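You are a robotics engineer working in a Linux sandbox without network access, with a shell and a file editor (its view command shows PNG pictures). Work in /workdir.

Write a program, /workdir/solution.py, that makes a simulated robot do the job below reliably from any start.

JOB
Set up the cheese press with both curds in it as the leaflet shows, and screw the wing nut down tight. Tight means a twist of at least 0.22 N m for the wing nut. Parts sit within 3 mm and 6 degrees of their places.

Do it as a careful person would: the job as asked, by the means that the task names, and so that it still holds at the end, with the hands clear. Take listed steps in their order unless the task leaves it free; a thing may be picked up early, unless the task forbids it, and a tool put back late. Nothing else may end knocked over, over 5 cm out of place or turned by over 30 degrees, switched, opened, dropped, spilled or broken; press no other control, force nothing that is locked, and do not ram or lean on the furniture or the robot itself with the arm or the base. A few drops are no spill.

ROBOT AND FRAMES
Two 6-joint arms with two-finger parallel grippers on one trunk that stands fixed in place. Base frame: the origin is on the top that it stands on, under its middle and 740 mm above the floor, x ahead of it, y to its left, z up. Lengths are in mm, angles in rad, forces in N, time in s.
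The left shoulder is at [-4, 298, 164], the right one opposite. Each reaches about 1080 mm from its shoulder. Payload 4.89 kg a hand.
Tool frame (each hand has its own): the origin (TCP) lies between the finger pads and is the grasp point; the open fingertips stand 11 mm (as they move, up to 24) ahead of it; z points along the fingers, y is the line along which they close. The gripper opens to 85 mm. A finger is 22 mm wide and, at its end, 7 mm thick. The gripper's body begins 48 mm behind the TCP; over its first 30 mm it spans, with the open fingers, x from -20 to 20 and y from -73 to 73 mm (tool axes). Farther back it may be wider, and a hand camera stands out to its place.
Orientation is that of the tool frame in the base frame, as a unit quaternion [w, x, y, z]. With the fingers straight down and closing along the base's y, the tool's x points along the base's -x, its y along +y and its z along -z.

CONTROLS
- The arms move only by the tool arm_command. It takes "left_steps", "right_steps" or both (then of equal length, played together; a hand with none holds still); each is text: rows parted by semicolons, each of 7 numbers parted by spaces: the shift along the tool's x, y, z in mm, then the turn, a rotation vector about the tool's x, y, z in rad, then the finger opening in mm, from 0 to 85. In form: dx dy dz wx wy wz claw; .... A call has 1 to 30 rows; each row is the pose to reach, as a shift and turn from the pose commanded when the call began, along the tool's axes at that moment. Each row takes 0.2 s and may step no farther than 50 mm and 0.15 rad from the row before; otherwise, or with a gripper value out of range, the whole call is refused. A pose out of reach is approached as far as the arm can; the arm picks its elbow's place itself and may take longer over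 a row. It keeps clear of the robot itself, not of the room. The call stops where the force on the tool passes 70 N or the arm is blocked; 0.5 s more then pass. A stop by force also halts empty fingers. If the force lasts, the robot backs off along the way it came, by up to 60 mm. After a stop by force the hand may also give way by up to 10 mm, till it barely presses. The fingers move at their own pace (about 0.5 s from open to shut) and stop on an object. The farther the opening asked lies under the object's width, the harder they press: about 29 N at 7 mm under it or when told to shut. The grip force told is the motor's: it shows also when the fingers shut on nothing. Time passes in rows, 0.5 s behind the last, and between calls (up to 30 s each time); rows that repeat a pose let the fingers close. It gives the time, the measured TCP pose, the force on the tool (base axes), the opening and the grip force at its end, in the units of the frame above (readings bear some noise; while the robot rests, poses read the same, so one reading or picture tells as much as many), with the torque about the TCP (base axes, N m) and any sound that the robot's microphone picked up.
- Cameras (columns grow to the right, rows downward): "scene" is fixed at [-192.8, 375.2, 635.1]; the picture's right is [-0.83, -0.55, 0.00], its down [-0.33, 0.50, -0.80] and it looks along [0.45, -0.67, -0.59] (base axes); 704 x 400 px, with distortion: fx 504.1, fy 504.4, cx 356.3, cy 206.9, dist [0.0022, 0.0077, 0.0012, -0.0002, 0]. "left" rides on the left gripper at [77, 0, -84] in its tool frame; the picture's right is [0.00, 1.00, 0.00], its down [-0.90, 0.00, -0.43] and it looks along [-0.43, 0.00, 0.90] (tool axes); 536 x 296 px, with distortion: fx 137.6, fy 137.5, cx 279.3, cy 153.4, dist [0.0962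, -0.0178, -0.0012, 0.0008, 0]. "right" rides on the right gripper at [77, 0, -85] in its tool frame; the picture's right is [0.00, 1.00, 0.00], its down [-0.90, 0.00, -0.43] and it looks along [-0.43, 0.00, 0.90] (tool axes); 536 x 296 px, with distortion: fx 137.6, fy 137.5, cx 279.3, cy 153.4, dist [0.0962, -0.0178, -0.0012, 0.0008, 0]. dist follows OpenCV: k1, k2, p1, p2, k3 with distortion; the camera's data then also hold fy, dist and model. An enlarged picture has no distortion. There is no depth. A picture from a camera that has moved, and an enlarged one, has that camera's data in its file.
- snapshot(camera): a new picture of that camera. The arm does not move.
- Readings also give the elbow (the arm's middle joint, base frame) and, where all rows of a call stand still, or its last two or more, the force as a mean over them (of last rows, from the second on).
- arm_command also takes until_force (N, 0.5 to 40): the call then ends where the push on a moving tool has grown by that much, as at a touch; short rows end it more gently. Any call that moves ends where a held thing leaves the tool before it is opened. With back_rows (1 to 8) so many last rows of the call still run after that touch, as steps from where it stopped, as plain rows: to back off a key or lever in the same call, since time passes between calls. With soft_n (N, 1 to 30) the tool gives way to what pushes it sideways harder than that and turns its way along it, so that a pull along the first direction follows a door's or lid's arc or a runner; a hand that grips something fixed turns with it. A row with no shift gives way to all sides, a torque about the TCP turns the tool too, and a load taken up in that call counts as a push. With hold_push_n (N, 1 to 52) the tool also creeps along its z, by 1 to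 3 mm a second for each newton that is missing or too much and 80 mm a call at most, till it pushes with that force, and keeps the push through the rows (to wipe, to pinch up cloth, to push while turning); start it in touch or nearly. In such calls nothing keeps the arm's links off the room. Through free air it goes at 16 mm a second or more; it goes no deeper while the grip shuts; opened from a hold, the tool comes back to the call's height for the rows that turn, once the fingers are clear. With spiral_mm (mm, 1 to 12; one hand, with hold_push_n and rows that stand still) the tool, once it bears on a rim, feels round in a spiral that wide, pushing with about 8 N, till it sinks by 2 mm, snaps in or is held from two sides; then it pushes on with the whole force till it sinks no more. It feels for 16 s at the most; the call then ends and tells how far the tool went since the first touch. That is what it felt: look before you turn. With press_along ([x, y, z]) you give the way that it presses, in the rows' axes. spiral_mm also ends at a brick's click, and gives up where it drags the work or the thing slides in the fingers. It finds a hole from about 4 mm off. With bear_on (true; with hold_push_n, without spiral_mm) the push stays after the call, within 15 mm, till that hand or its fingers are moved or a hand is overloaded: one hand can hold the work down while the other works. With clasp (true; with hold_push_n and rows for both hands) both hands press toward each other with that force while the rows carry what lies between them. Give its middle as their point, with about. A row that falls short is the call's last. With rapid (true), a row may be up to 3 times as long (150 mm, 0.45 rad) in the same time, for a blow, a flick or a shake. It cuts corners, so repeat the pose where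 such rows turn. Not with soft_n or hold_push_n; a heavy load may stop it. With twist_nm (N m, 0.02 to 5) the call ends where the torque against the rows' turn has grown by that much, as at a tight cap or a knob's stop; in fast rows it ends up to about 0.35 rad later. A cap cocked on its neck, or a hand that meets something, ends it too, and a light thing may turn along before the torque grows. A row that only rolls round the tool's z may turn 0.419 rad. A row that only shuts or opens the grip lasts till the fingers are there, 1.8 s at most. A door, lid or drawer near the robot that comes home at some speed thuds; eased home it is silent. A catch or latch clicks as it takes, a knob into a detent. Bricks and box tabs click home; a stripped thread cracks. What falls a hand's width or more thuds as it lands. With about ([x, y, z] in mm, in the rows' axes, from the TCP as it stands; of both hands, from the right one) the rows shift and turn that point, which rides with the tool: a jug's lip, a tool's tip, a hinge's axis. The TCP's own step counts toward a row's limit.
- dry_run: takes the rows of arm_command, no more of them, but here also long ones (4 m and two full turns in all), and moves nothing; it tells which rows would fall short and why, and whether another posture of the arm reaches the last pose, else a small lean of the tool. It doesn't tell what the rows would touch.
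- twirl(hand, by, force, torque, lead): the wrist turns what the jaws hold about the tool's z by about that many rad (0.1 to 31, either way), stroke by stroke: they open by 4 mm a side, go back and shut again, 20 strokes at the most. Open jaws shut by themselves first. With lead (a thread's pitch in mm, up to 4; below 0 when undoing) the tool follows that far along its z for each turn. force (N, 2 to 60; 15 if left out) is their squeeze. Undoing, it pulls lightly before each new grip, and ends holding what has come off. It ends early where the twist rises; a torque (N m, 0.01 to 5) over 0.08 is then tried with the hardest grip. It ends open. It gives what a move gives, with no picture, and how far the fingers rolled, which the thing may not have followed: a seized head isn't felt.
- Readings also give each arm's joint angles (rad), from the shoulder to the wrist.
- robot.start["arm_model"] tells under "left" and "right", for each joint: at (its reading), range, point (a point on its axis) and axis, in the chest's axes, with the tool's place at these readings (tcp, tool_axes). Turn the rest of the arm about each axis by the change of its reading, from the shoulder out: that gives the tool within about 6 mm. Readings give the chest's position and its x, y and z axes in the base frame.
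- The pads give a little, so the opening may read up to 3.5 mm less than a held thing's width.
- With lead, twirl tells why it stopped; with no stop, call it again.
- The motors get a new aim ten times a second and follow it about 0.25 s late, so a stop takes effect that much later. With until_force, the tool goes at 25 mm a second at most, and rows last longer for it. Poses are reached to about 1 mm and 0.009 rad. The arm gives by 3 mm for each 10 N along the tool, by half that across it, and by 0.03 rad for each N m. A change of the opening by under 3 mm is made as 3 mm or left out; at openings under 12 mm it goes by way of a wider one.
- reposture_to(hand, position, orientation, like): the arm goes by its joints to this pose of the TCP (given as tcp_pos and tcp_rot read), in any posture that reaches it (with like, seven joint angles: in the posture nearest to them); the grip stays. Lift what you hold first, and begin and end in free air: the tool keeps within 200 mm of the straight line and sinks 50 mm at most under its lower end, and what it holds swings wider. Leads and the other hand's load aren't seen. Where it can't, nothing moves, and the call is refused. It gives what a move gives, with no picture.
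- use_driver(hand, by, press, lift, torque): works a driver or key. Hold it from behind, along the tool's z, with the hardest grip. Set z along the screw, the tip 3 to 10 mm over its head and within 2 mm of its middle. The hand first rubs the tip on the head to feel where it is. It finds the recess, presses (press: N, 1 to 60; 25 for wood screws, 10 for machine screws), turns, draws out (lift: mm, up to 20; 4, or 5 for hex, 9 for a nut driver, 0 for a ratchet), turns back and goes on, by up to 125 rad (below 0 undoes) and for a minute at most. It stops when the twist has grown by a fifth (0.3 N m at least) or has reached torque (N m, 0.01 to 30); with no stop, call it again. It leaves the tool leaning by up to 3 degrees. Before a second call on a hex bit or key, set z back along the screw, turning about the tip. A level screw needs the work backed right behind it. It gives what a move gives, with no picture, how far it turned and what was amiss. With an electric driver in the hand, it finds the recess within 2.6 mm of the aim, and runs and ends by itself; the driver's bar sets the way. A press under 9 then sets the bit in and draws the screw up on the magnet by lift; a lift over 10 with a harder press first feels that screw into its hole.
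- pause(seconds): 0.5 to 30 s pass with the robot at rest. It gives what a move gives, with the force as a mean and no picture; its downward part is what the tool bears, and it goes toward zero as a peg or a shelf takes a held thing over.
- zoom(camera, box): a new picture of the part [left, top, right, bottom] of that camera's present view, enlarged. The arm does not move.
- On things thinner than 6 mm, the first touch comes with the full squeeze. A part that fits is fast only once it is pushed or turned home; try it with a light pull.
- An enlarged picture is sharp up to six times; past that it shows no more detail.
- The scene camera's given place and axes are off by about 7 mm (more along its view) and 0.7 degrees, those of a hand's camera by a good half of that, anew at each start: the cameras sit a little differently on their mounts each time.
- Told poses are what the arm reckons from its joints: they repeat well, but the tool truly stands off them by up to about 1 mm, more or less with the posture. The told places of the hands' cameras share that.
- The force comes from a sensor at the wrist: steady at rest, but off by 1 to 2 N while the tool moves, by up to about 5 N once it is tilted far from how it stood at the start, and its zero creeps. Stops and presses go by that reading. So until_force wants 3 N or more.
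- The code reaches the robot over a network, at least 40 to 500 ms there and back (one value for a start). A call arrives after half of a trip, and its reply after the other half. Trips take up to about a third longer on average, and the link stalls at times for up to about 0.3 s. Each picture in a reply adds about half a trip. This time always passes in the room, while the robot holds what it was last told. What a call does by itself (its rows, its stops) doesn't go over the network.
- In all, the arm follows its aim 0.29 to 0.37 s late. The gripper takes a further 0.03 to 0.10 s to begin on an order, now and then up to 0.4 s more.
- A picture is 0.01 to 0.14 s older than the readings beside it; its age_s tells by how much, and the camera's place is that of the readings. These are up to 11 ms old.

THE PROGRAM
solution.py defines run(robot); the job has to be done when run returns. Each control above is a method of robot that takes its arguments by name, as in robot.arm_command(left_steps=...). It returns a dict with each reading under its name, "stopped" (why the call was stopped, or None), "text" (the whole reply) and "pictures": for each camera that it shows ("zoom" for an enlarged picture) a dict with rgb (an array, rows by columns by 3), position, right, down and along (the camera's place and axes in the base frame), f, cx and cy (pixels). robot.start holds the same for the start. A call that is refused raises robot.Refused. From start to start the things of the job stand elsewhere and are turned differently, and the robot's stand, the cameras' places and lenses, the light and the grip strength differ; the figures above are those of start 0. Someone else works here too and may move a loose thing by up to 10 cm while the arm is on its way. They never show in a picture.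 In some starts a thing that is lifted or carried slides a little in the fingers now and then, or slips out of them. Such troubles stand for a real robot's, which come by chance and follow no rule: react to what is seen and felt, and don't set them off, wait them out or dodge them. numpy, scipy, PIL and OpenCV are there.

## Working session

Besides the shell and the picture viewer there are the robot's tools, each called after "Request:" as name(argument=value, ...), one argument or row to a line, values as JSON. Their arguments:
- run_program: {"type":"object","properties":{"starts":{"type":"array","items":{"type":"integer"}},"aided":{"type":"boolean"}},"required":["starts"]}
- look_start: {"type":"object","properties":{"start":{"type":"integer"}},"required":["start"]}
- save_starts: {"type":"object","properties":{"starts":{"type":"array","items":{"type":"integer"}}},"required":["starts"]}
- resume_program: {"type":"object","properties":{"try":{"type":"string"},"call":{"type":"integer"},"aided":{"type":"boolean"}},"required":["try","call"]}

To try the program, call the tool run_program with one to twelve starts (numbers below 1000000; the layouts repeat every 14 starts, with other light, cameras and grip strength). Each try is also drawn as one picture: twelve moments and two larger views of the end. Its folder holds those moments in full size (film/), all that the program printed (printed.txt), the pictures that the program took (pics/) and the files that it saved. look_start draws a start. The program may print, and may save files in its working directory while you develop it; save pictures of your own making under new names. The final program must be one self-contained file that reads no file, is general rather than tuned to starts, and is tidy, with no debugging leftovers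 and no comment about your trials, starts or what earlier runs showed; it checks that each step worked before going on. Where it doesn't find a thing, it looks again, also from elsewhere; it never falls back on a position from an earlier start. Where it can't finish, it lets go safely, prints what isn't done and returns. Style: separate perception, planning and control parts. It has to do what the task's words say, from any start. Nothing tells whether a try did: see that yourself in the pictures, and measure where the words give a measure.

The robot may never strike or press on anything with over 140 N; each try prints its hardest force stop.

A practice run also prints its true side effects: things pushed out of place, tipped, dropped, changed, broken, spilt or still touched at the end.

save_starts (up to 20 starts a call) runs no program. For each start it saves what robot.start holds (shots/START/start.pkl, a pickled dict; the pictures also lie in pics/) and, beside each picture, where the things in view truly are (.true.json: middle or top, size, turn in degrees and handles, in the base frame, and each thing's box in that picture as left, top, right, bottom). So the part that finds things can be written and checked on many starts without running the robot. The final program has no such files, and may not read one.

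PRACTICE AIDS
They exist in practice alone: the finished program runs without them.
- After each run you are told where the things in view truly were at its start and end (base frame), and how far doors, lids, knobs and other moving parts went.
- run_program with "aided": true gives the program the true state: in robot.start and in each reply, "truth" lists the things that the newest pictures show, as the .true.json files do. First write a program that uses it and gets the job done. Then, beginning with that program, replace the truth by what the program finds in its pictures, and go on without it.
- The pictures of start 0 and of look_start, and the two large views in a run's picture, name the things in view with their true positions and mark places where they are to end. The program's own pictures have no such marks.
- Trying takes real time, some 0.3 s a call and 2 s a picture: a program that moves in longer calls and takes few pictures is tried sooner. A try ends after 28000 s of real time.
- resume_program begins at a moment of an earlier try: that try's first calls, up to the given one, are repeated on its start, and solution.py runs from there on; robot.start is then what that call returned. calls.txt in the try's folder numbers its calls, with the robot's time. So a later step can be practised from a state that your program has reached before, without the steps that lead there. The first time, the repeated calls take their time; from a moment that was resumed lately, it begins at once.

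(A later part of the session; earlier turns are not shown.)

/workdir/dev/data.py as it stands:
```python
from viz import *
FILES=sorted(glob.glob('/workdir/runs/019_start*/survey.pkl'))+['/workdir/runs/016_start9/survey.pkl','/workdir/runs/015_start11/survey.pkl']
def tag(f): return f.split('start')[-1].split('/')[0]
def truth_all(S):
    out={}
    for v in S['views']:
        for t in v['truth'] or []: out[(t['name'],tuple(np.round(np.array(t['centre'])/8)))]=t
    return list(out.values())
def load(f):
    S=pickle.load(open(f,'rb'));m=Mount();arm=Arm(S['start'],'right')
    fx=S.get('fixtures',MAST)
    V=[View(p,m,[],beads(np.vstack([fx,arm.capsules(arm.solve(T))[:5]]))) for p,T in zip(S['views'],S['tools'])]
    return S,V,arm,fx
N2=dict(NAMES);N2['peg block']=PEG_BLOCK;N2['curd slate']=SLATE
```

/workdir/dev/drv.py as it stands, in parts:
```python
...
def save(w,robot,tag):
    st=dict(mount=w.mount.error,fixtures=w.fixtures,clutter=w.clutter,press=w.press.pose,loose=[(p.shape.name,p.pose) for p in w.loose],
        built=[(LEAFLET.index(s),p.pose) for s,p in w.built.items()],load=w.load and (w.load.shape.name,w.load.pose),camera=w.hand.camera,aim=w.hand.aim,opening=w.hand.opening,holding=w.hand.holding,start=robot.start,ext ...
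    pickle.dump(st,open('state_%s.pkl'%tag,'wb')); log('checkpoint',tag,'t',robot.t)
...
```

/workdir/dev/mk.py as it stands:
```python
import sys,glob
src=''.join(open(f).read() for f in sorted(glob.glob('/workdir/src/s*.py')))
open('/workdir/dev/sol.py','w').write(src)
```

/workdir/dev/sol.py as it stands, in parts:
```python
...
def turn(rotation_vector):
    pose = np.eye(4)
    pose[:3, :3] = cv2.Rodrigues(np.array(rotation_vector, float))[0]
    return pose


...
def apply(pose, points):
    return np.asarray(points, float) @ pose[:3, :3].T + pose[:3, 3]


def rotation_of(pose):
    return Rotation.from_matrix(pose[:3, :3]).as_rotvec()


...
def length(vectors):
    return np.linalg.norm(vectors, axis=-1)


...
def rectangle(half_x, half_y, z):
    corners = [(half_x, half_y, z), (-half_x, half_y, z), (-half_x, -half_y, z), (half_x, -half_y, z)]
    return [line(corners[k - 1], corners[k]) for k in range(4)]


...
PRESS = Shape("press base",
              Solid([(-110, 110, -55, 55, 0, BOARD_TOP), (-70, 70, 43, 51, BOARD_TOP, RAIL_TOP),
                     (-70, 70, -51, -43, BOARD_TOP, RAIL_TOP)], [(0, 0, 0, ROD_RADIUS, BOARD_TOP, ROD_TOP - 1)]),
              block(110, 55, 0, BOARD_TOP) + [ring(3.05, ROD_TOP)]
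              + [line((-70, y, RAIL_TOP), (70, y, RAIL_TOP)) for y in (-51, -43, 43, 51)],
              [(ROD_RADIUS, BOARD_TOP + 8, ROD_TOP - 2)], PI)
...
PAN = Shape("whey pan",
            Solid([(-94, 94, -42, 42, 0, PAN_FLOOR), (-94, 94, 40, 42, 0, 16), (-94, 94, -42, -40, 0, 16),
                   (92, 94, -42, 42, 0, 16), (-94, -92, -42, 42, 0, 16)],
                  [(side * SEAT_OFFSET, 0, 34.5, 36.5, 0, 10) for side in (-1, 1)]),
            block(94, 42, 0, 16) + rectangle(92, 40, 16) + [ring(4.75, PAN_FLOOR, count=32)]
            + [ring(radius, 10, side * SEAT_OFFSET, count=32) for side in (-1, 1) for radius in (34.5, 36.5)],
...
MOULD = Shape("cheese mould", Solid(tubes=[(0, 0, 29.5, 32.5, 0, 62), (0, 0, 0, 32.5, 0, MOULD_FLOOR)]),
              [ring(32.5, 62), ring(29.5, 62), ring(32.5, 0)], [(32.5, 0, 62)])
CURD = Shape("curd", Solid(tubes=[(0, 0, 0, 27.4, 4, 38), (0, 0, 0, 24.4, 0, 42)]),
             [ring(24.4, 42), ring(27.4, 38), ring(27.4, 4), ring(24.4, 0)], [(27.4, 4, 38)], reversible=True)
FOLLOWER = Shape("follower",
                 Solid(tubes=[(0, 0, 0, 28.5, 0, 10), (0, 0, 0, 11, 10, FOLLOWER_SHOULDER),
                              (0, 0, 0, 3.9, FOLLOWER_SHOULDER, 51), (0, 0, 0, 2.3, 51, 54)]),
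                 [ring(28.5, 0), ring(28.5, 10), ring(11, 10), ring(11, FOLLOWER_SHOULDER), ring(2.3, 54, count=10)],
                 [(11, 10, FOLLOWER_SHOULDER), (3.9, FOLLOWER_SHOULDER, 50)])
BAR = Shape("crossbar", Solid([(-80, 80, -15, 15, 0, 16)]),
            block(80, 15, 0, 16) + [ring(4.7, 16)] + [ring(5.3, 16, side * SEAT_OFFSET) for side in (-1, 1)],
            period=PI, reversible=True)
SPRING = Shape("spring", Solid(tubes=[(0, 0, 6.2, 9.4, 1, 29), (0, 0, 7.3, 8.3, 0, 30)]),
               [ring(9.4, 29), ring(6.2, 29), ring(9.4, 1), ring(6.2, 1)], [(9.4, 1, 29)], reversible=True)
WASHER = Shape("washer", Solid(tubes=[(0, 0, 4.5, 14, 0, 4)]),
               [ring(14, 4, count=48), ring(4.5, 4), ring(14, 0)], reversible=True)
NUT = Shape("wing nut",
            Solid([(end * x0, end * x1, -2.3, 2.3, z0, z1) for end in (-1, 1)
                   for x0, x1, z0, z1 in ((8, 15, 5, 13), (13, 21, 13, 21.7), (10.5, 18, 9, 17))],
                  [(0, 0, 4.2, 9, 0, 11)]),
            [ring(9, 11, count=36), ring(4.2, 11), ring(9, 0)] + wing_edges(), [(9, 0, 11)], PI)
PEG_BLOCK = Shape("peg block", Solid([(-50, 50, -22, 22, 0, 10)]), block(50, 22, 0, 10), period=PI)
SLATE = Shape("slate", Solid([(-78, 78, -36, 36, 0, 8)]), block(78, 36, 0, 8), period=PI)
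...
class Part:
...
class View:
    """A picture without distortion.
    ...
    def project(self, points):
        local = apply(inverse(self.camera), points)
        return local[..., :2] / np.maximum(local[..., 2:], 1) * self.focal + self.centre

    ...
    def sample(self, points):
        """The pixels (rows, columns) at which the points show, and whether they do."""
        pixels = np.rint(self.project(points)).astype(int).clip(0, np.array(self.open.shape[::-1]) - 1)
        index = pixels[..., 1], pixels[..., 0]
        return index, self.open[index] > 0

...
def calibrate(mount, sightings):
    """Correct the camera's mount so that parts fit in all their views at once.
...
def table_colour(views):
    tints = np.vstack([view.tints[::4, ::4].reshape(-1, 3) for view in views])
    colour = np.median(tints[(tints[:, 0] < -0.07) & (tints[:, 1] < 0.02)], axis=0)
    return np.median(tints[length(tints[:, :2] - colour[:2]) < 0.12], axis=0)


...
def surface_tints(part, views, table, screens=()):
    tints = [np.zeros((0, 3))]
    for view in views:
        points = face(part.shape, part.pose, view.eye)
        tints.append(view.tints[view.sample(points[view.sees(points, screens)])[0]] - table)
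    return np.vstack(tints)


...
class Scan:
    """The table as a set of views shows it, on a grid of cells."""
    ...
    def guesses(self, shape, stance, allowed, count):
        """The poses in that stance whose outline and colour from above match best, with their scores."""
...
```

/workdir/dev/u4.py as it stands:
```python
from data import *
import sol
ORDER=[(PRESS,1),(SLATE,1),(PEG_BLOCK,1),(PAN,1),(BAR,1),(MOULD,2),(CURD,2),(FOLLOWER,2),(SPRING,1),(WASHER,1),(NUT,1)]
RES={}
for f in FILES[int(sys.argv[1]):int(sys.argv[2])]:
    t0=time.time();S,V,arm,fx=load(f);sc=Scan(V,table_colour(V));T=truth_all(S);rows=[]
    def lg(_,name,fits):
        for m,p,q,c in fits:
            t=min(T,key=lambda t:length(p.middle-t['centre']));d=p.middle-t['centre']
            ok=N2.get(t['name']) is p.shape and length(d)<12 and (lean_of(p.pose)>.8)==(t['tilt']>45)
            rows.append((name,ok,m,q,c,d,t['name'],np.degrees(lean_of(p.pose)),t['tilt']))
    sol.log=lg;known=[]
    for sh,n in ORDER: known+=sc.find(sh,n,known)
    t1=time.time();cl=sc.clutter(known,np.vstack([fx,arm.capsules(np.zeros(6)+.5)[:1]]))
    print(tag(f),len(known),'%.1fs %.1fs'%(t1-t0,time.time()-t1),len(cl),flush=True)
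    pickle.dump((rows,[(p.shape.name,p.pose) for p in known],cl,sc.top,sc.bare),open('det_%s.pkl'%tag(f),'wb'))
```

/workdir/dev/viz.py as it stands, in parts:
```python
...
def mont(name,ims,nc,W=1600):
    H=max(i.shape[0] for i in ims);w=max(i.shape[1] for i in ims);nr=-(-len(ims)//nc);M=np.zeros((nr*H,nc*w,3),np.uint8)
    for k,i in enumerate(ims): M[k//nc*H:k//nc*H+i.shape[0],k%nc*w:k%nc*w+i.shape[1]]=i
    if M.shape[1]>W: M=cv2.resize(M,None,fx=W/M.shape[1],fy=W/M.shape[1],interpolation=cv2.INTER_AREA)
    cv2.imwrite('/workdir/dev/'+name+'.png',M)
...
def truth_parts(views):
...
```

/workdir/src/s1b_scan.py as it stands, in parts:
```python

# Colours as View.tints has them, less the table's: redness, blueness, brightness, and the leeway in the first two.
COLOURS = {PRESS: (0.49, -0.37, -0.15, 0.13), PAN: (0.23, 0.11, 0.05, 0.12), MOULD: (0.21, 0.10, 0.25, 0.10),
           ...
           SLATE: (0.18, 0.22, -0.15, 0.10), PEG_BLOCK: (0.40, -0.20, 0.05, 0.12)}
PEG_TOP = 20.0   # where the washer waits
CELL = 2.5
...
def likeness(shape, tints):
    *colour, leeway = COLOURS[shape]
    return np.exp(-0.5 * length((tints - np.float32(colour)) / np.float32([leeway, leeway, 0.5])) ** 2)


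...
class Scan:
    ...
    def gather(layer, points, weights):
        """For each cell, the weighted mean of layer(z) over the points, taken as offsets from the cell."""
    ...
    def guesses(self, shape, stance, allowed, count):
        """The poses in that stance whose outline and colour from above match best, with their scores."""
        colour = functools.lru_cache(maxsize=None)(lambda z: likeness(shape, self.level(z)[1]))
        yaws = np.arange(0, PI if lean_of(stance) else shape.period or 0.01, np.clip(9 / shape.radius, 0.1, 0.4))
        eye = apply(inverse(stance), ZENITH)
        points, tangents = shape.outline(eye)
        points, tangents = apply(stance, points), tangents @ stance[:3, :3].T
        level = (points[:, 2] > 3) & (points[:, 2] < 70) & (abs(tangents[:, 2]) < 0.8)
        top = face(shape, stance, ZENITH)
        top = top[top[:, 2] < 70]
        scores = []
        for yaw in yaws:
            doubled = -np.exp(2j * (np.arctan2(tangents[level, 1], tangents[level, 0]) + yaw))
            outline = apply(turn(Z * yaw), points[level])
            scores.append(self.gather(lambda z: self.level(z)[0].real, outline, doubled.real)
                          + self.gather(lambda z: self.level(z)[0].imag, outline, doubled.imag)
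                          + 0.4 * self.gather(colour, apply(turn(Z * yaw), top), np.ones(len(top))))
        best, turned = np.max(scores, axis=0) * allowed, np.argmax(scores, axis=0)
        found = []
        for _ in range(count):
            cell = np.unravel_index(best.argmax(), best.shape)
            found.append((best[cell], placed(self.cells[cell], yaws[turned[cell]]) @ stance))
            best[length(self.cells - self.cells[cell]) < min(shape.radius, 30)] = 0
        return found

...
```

View /workdir/dev/a.png

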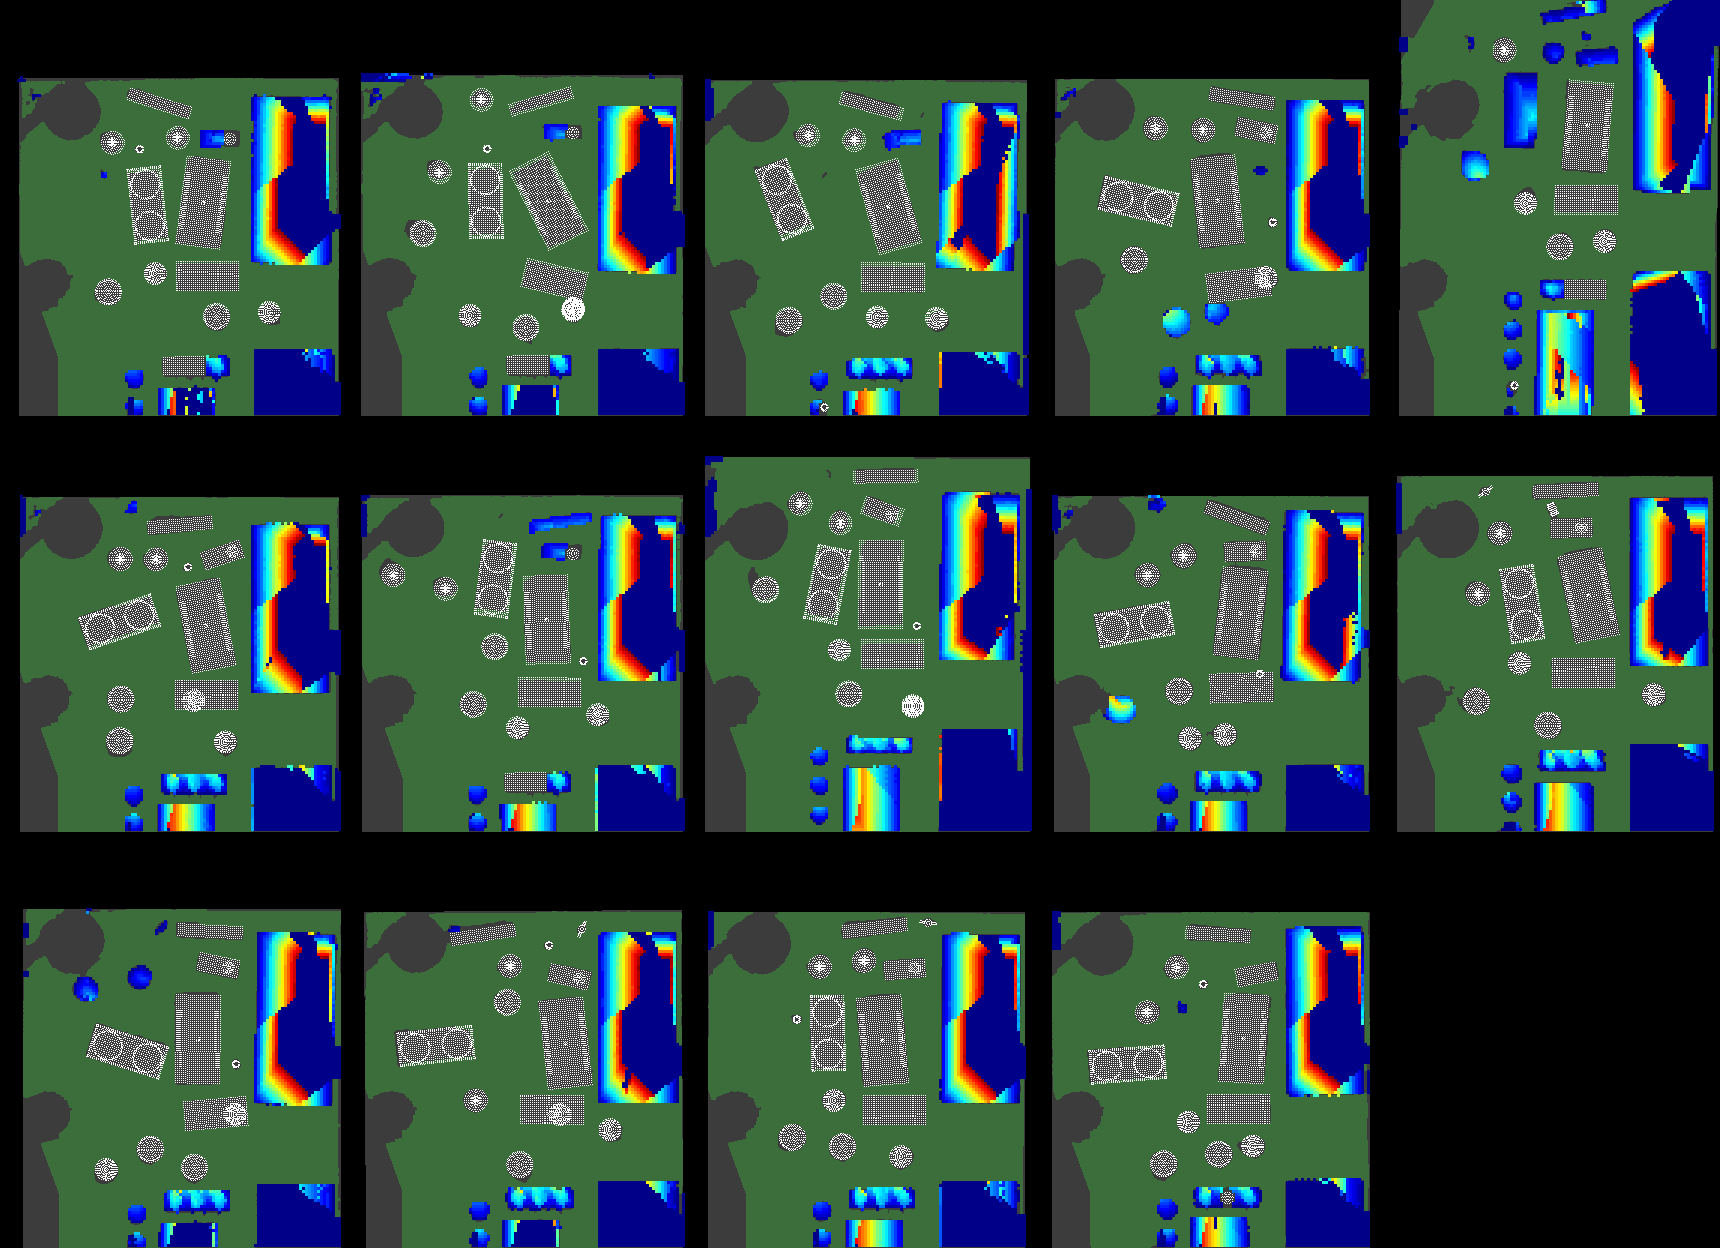

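```bash
cd /workdir/dev; cat > u6.py <<'EOF'
from data import *
for f in FILES[int(sys.argv[1]):int(sys.argv[2])]:
    t0=time.time();S,V,arm,fx=load(f);sc=Scan(V,table_colour(V));T=truth_parts(S['views']);m=V[0].mount
    G={sh:sc.guesses(sh,np.eye(4),sc.top,n) for sh,n in((PRESS,1),(PAN,1),(MOULD,2),(FOLLOWER,2))}
    o=[]
    for use in ([PRESS],[PRESS,PAN],[PRESS,PAN,MOULD],[PRESS,PAN,MOULD,FOLLOWER]):
        m.error=np.eye(4);t1=time.time()
        q=calibrate(m,[(Part(sh,p),V,[5,5,.4,0,0,.05*bool(sh.period)]) for sh in use for s,p in G[sh]]);t1=time.time()-t1
        E=[];Q=[]
        for s,p,t in T:
            if t['tilt']>2: continue
            p2,qq=fit(s,p,V,[2,2,2,0,0,.03*bool(s.period)]);E.append((p2-p)[:3,3]);Q.append(qq)
        o.append('q %.2f/%.2f e %.1f z %.1f %.0fs |'%(q,np.mean(Q),np.sqrt((np.array(E)[:,:2]**2).sum(1).mean()),np.array(E)[:,2].mean(),t1))
    print(tag(f),*o,m.error[:3,3],rotation_of(m.error)*1000,flush=True)
    np.save('mount_%s.npy'%tag(f),m.error)
EOF
(OMP_NUM_THREADS=1 python3 u6.py 0 7 & OMP_NUM_THREADS=1 python3 u6.py 7 14; wait); grep mount ../runs/01[56]*/printed.txt
```

```text
28 q 0.55/0.62 e 1.4 z 0.5 1s | q 0.56/0.63 e 0.9 z 0.3 2s | q 0.62/0.63 e 0.9 z 0.2 3s | q 0.59/0.63 e 0.9 z 0.2 4s | [ 5.32 -4.38  4.28] [-5.51 -4.57  2.46]
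35 q 0.66/0.71 e 0.9 z -0.2 1s | q 0.68/0.71 e 0.7 z 0.4 2s | q 0.73/0.71 e 0.7 z 0.3 3s | q 0.69/0.71 e 0.7 z 0.2 4s | [-2.99  4.54  6.26] [-7.52  0.57  0.82]
29 q 0.66/0.71 e 1.2 z 0.7 1s | q 0.69/0.72 e 1.1 z 0.4 2s | q 0.72/0.72 e 1.0 z 0.5 3s | q 0.69/0.72 e 0.9 z 0.2 4s | [ 2.87 -1.83  8.19] [1.94 4.86 0.33]
36 q 0.61/0.67 e 1.0 z -0.7 1s | q 0.63/0.67 e 0.9 z -0.1 2s | q 0.68/0.67 e 0.9 z -0.0 3s | q 0.64/0.67 e 0.9 z -0.0 4s | [ 4.54  2.   -5.53] [-0.82 -4.39 -4.14]
30 q 0.67/0.72 e 1.4 z 0.2 1s | q 0.68/0.72 e 1.3 z 0.3 2s | q 0.73/0.72 e 1.2 z 0.4 3s | q 0.68/0.72 e 1.1 z 0.1 4s | [-1.38  3.45  9.25] [-3.88  0.04  1.81]
38 q 0.58/0.66 e 1.3 z -0.4 1s | q 0.61/0.66 e 1.0 z -0.1 2s | q 0.66/0.66 e 1.1 z -0.0 3s | q 0.63/0.66 e 0.9 z -0.0 4s | [ 1.98  3.26 -4.02] [ 1.28  1.63 -2.38]
31 q 0.62/0.65 e 0.8 z -0.2 1s | q 0.62/0.66 e 0.7 z -0.1 2s | q 0.65/0.65 e 0.7 z -0.2 3s | q 0.62/0.66 e 0.6 z -0.2 4s | [ 1.63 -1.66 -6.97] [-4.35 -2.26  3.11]
40 q 0.60/0.66 e 2.2 z 0.0 1s | q 0.62/0.66 e 1.9 z 0.0 2s | q 0.67/0.66 e 1.9 z -0.2 3s | q 0.64/0.66 e 1.9 z -0.1 4s | [-0.26 -0.82 -0.03] [  0.72 -12.62  -2.6 ]
32 q 0.58/0.64 e 1.0 z 1.1 1s | q 0.59/0.64 e 1.1 z 0.9 2s | q 0.64/0.64 e 1.0 z 0.5 3s | q 0.61/0.64 e 1.0 z 0.3 4s | [-5.39 -2.3  -3.13] [  0.41 -12.05   4.5 ]
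41 q 0.59/0.63 e 1.7 z 0.6 1s | q 0.59/0.63 e 1.6 z 0.5 2s | q 0.65/0.64 e 1.4 z -0.1 3s | q 0.61/0.64 e 1.4 z -0.1 4s | [4.1  0.58 4.24] [ 5.16 -4.69 -2.17]
33 q 0.64/0.69 e 1.0 z 0.2 1s | q 0.66/0.69 e 1.2 z 0.5 2s | q 0.69/0.69 e 1.2 z 0.5 3s | q 0.65/0.70 e 1.3 z 0.3 4s | [-0.5  -0.53  0.08] [-6.49 -0.75 -0.12]
9 q 0.65/0.69 e 0.8 z 0.1 1s | q 0.65/0.69 e 1.0 z 0.1 2s | q 0.69/0.69 e 1.0 z 0.2 3s | q 0.65/0.69 e 1.0 z 0.1 4s | [-0.59  1.57 -1.33] [-3.32 -1.68  3.76]
34 q 0.63/0.68 e 0.7 z -0.1 1s | q 0.64/0.69 e 0.7 z 0.3 2s | q 0.69/0.69 e 0.8 z 0.1 3s | q 0.67/0.69 e 0.7 z 0.1 4s | [2.46 2.07 6.87] [-0.48  0.6  -0.23]
11 q 0.64/0.71 e 1.3 z -0.2 1s | q 0.66/0.71 e 1.3 z 0.1 2s | q 0.72/0.71 e 1.3 z 0.3 3s | q 0.67/0.71 e 1.3 z 0.2 4s | [ 3.69  5.94 -2.48] [ 1.4  -0.3  -7.73]
../runs/015_start11/printed.txt:[#43] mount [ 2.76  5.24 -1.91] [ 1.23  0.9  -6.62] 0.51 6 [ 412.29 -185.53  180.6 ] [ 412.47 -184.59   -0.4 ]
../runs/016_start9/printed.txt:[#43] mount [-1.39  1.66 -0.98] [-3.28 -0.12  5.17] 0.65 6 [ 366.28 -181.87  178.51] [ 366.43 -181.43   -0.38]
```

```bash
cd /workdir/dev; sed -i "s/S,V,arm,fx=load(f);sc=Scan/S,V,arm,fx=load(f);V[0].mount.error=np.load('mount_%s.npy'%tag(f));sc=Scan/" u4.py; (OMP_NUM_THREADS=1 python3 u4.py 0 7 & OMP_NUM_THREADS=1 python3 u4.py 7 14; wait) | tr '\n' ';'; echo; python3 u5.py
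```

```text
28 14 21.2s 1.7s 14854;35 13 21.5s 1.6s 14582;36 13 21.2s 1.3s 13610;29 14 22.0s 1.7s 13064;38 14 22.3s 1.9s 14001;30 14 21.9s 1.7s 12901;40 14 22.0s 1.7s 13375;31 14 22.8s 1.7s 13722;41 14 22.5s 1.6s 13560;32 13 23.3s 1.9s 19788;9 14 21.7s 1.8s 12675;33 13 21.9s 1.4s 12822;11 14 21.6s 1.7s 13126;34 14 22.4s 1.7s 12934;
press base   true n=14 min 0.51 (q 0.54 c 0.88 @28) med 0.58 maxerr [1.89 1.49 1.2 ] | false 0.38 (q 0.41 c 0.85 @35 press ba lean 0) 0.36 (q 0.38 c 0.86 @9 press ba lean 0)
slate        true n=14 min 0.43 (q 0.52 c 0.70 @41) med 0.55 maxerr [2.3  1.73 0.5 ] | false 0.38 (q 0.44 c 0.75 @35 curd sla lean 0) 0.33 (q 0.38 c 0.75 @35 curd sla lean 0)
peg block    true n=14 min 0.39 (q 0.68 c 0.33 @29) med 0.44 maxerr [1.93 1.4  9.27] | false 0.36 (q 0.40 c 0.79 @29 airlock lean 0) 0.35 (q 0.54 c 0.41 @32 airlock  lean 0)
whey pan     true n=14 min 0.27 (q 0.60 c 0.20 @32) med 0.53 maxerr [2.77 1.52 0.5 ] | false 0.18 (q 0.22 c 0.66 @41 washer lean 0) 0.18 (q 0.21 c 0.74 @32 cheese p lean 0)
crossbar     true n=14 min 0.45 (q 0.73 c 0.38 @41) med 0.55 maxerr [1.87 1.36 0.4 ] | false 0.31 (q 0.45 c 0.49 @40 crossbar lean 0) 0.30 (q 0.42 c 0.51 @31 crossbar lean 0)
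cheese mould true n=28 min 0.61 (q 0.80 c 0.58 @9) med 0.67 maxerr [1.86 1.27 1.23] | false 0.26 (q 0.33 c 0.62 @31 cheese m lean 90) 0.25 (q 0.33 c 0.59 @33 cheese m lean 90)
curd         true n=28 min 0.45 (q 0.72 c 0.39 @29) med 0.65 maxerr [1.98 1.59 1.78] | false 0.31 (q 0.33 c 0.92 @40 curd lean 90) 0.31 (q 0.35 c 0.81 @30 curd lean 90)
follower     true n=28 min 0.46 (q 0.50 c 0.85 @32) med 0.51 maxerr [1.66 1.37 0.83] | false 0.14 (q 0.15 c 0.84 @34 peg bloc lean 0) 0.11 (q 0.12 c 0.87 @40 peg bloc lean 0)
spring       true n=15 min 0.21 (q 0.34 c 0.40 @38) med 0.67 maxerr [ 5.65 10.31  1.76] | false 0.28 (q 0.34 c 0.64 @32 dust cap lean 0) 0.26 (q 0.31 c 0.69 @35 cider fl lean 90)
washer       true n=14 min 0.41 (q 0.48 c 0.73 @32) med 0.49 maxerr [1.5  1.58 0.9 ] | false 0.26 (q 0.32 c 0.66 @29 cheese p lean 0) 0.25 (q 0.32 c 0.62 @30 cheese p lean 0)
wing nut     true n=11 min 0.24 (q 0.56 c 0.17 @36) med 0.39 maxerr [1.34 1.31 0.99] | false 0.21 (q 0.25 c 0.73 @11 airlock lean 0) 0.20 (q 0.24 c 0.67 @32 dust cap lean 0)
[('29', 10, 10), ('31', 10, 10)]
```

```bash
cd /workdir/dev; cat > u7.py <<'EOF'
from data import *
import collections
C=collections.defaultdict(list);ims=[];SH={s.name:s for s in N2.values()}
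for f in FILES:
    S,V,arm,fx=load(f);V[0].mount.error=np.load('mount_%s.npy'%tag(f));tb=table_colour(V)
    rows,known,*_=pickle.load(open('det_%s.pkl'%tag(f),'rb'));known=[Part(SH[n],p) for n,p in known if n!='wing nut']
    for s,p,t in truth_parts(S['views']):
        if s is NUT:
            p,q=fit(s,p,V,[1,1,1,0,0,.05]);known.append(Part(s,p));print(tag(f),'nut q %.2f'%q,'found' if any(r[0]=='wing nut' and r[1] for r in rows) else 'MISSED')
            v=min([v for v in V if v.sample(p[:3,3])[1]],key=lambda v:length(v.eye-p[:3,3]));u=v.project(p[:3,3]).astype(int)
            ims.append(cv2.resize(cv2.getRectSubPix(np.ascontiguousarray(v.rgb[:,:,::-1]),(50,50),(float(u[0]),float(u[1]))),None,fx=4,fy=4,interpolation=cv2.INTER_CUBIC))
    for p in known:
        t=surface_tints(p,V,tb,[k.screen for k in known if k is not p]);C[p.shape.name].append([*np.median(t,0),*(np.percentile(t,84,0)-np.percentile(t,16,0))/2])
for k,a in C.items(): a=np.array(a);print('%-12s'%k,a.mean(0),'sd',a.std(0)[:3],'lo',a.min(0)[:3],'hi',a.max(0)[:3])
mont('a',ims,7)
EOF
python3 u7.py
```

```text
28 nut q 0.51 found
29 nut q 0.67 found
30 nut q 0.63 found
31 nut q 0.57 found
32 nut q 0.56 MISSED
33 nut q 0.61 MISSED
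34 nut q 0.59 found
35 nut q 0.62 MISSED
36 nut q 0.56 found
38 nut q 0.59 found
40 nut q 0.56 found
41 nut q 0.52 found
9 nut q 0.65 found
11 nut q 0.62 found
press base   [ 0.49 -0.38 -0.14  0.02  0.07  0.16] sd [0.01 0.01 0.05] lo [ 0.47 -0.41 -0.28] hi [ 0.5  -0.36 -0.09]
slate        [0.14 0.19 0.08 0.01 0.01 0.09] sd [0.   0.   0.05] lo [ 0.13  0.17 -0.04] hi [0.14 0.19 0.13]
peg block    [ 0.29 -0.12 -0.06  0.05  0.04  0.28] sd [0.01 0.01 0.04] lo [ 0.28 -0.13 -0.15] hi [ 0.31 -0.11  0.01]
whey pan     [ 0.19  0.09 -0.06  0.07  0.07  0.38] sd [0.02 0.04 0.17] lo [ 0.15 -0.   -0.51] hi [0.23 0.14 0.19]
crossbar     [ 0.45 -0.4  -0.63  0.08  0.15  0.21] sd [0.02 0.05 0.09] lo [ 0.42 -0.51 -0.8 ] hi [ 0.49 -0.33 -0.46]
cheese mould [0.2  0.09 0.24 0.03 0.05 0.45] sd [0.01 0.01 0.11] lo [ 0.18  0.06 -0.06] hi [0.22 0.12 0.45]
curd         [0.23 0.01 0.61 0.02 0.04 0.27] sd [0.02 0.03 0.07] lo [ 0.17 -0.02  0.47] hi [0.27 0.14 0.75]
follower     [ 0.4  -0.21  0.05  0.04  0.05  0.23] sd [0.01 0.01 0.11] lo [ 0.36 -0.24 -0.14] hi [ 0.43 -0.19  0.27]
spring       [ 0.87 -0.01 -0.6   0.21  0.05  0.29] sd [0.02 0.02 0.13] lo [ 0.84 -0.04 -0.91] hi [ 0.91  0.02 -0.45]
washer       [ 0.32  0.01 -0.07  0.06  0.1   0.25] sd [0.01 0.01 0.03] lo [ 0.3  -0.01 -0.13] hi [0.35 0.03 0.  ]
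wing nut     [ 0.34 -0.63 -0.64  0.11  0.27  0.29] sd [0.04 0.15 0.23] lo [ 0.3  -0.89 -1.06] hi [ 0.42 -0.37 -0.4 ]
```

View /workdir/dev/a.png

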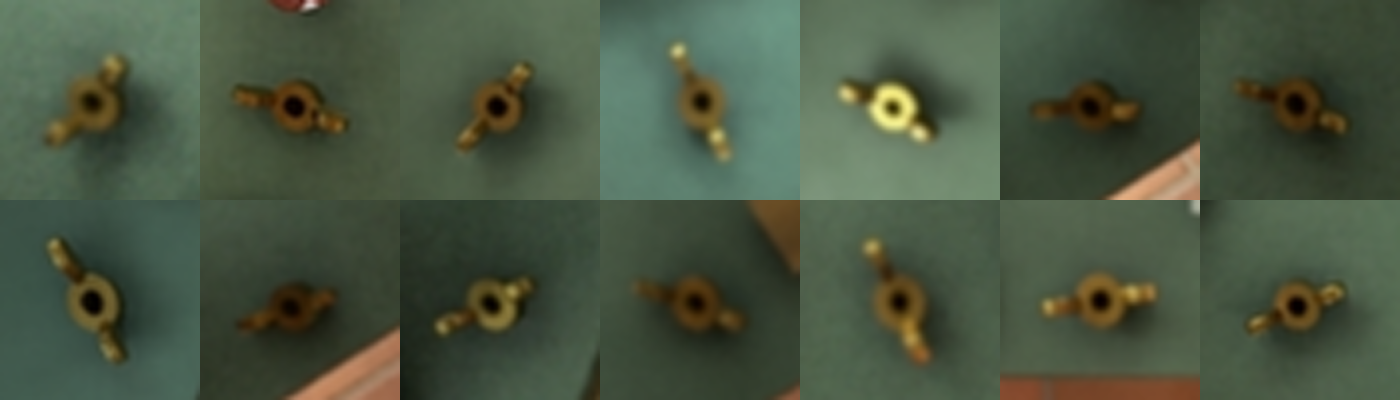

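```bash
cd /workdir; python3 - <<'EOF'
p='src/s1b_scan.py';s=open(p).read()
a=s.index('# Colours as');b=s.index('PEG_TOP =')
s=s[:a]+'''# Colours as View.tints has them, less the table's: redness, blueness and brightness; then the leeway in hue.
COLOURS = {PRESS: (0.49, -0.38, -0.15, 0.13), PAN: (0.19, 0.09, -0.05, 0.16), MOULD: (0.20, 0.09, 0.25, 0.10),
           CURD: (0.23, 0.04, 0.65, 0.13), FOLLOWER: (0.40, -0.21, 0.05, 0.12), BAR: (0.46, -0.40, -0.55, 0.18),
           SPRING: (0.87, 0.00, -0.60, 0.30), WASHER: (0.30, 0.03, -0.05, 0.14), NUT: (0.35, -0.62, -0.60, 0.33),
           SLATE: (0.14, 0.19, 0.05, 0.08), PEG_BLOCK: (0.30, -0.12, -0.05, 0.10)}
'''+s[b:]
s=s.replace("np.float32([leeway, leeway, 0.5])","np.float32([leeway, leeway, 0.7])")
s=s.replace('''        top = top[top[:, 2] < 70]
        scores = []
''','''        top = top[top[:, 2] < 70]
        low, high = top.min(axis=0) - 9, top.max(axis=0) + 9
        border = np.vstack([side for side, _ in rectangle(*(high - low)[:2] / 2, np.median(top[:, 2]))])
        patch = np.vstack([top, border + (low + high) * [0.5, 0.5, 0]])
        contrast = np.r_[np.full(len(top), 1 / len(top)), np.full(len(border), -1 / len(border))] * len(patch)
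        scores = []
''').replace("0.4 * self.gather(colour, apply(turn(Z * yaw), top), np.ones(len(top))))","0.6 * self.gather(colour, apply(turn(Z * yaw), patch), contrast))")
open(p,'w').write(s)
EOF
python3 dev/mk.py; cd dev; (OMP_NUM_THREADS=1 python3 u4.py 0 7 & OMP_NUM_THREADS=1 python3 u4.py 7 14; wait) | tr '\n' ';'; echo; python3 u5.py
```

```text
28 14 24.1s 1.7s 14854;35 14 23.7s 2.1s 14543;29 14 20.1s 1.8s 13064;36 14 21.3s 1.8s 13564;30 14 20.1s 1.7s 12901;38 14 20.3s 1.9s 14001;31 14 21.1s 1.7s 13722;40 14 20.6s 1.7s 13375;41 14 19.9s 1.7s 13560;32 14 21.3s 2.4s 19750;9 14 20.6s 1.7s 12675;33 14 20.3s 1.7s 12766;11 14 19.9s 1.7s 13126;34 14 20.5s 1.7s 12934;
press base   true n=14 min 0.52 (q 0.54 c 0.92 @28) med 0.59 maxerr [1.89 1.49 1.2 ] | false 0.38 (q 0.41 c 0.89 @35 press ba lean 0) 0.36 (q 0.38 c 0.89 @9 press ba lean 0)
slate        true n=14 min 0.49 (q 0.52 c 0.91 @41) med 0.61 maxerr [2.3  1.73 0.5 ] | false 0.44 (q 0.44 c 0.98 @35 curd sla lean 0) 0.33 (q 0.33 c 0.98 @31 curd sla lean 0)
peg block    true n=14 min 0.58 (q 0.68 c 0.72 @29) med 0.60 maxerr [1.93 1.39 9.27] | false 0.46 (q 0.54 c 0.71 @32 airlock  lean 0) 0.39 (q 0.50 c 0.60 @32 airlock  lean 0)
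whey pan     true n=14 min 0.43 (q 0.60 c 0.51 @32) med 0.59 maxerr [2.77 1.52 0.5 ] | false
crossbar     true n=14 min 0.59 (q 0.73 c 0.66 @41) med 0.67 maxerr [1.87 1.36 0.4 ] | false 0.38 (q 0.45 c 0.71 @40 crossbar lean 0) 0.37 (q 0.42 c 0.79 @31 crossbar lean 0)
cheese mould true n=28 min 0.65 (q 0.74 c 0.78 @31) med 0.71 maxerr [1.86 1.27 1.23] | false 0.32 (q 0.35 c 0.82 @40 cheese m lean 90) 0.28 (q 0.32 c 0.77 @38 cheese m lean 90)
curd         true n=28 min 0.48 (q 0.72 c 0.44 @29) med 0.67 maxerr [1.98 1.59 1.78] | false 0.32 (q 0.35 c 0.85 @30 curd lean 90) 0.32 (q 0.33 c 0.94 @40 curd lean 90)
follower     true n=28 min 0.47 (q 0.50 c 0.88 @32) med 0.52 maxerr [1.66 1.37 0.83] | false 0.14 (q 0.15 c 0.87 @34 peg bloc lean 0) 0.12 (q 0.12 c 0.88 @41 peg bloc lean 0)
spring       true n=14 min 0.54 (q 0.66 c 0.66 @38) med 0.69 maxerr [1.87 1.2  1.76] | false 0.28 (q 0.34 c 0.65 @32 dust cap lean 90) 0.26 (q 0.36 c 0.52 @32 spring lean 90)
washer       true n=14 min 0.45 (q 0.48 c 0.88 @32) med 0.54 maxerr [1.5  1.58 0.8 ] | false 0.22 (q 0.26 c 0.72 @9 airlock lean 0) 0.00 (q 0.64 c 0.00 @32 dust cap lean 0)
wing nut     true n=14 min 0.38 (q 0.56 c 0.47 @36) med 0.47 maxerr [1.34 1.31 0.99] | false 0.20 (q 0.25 c 0.67 @36 airlock lean 0) 0.18 (q 0.27 c 0.46 @35 airlock lean 0)
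[('29', 10, 10), ('31', 10, 10)]
```

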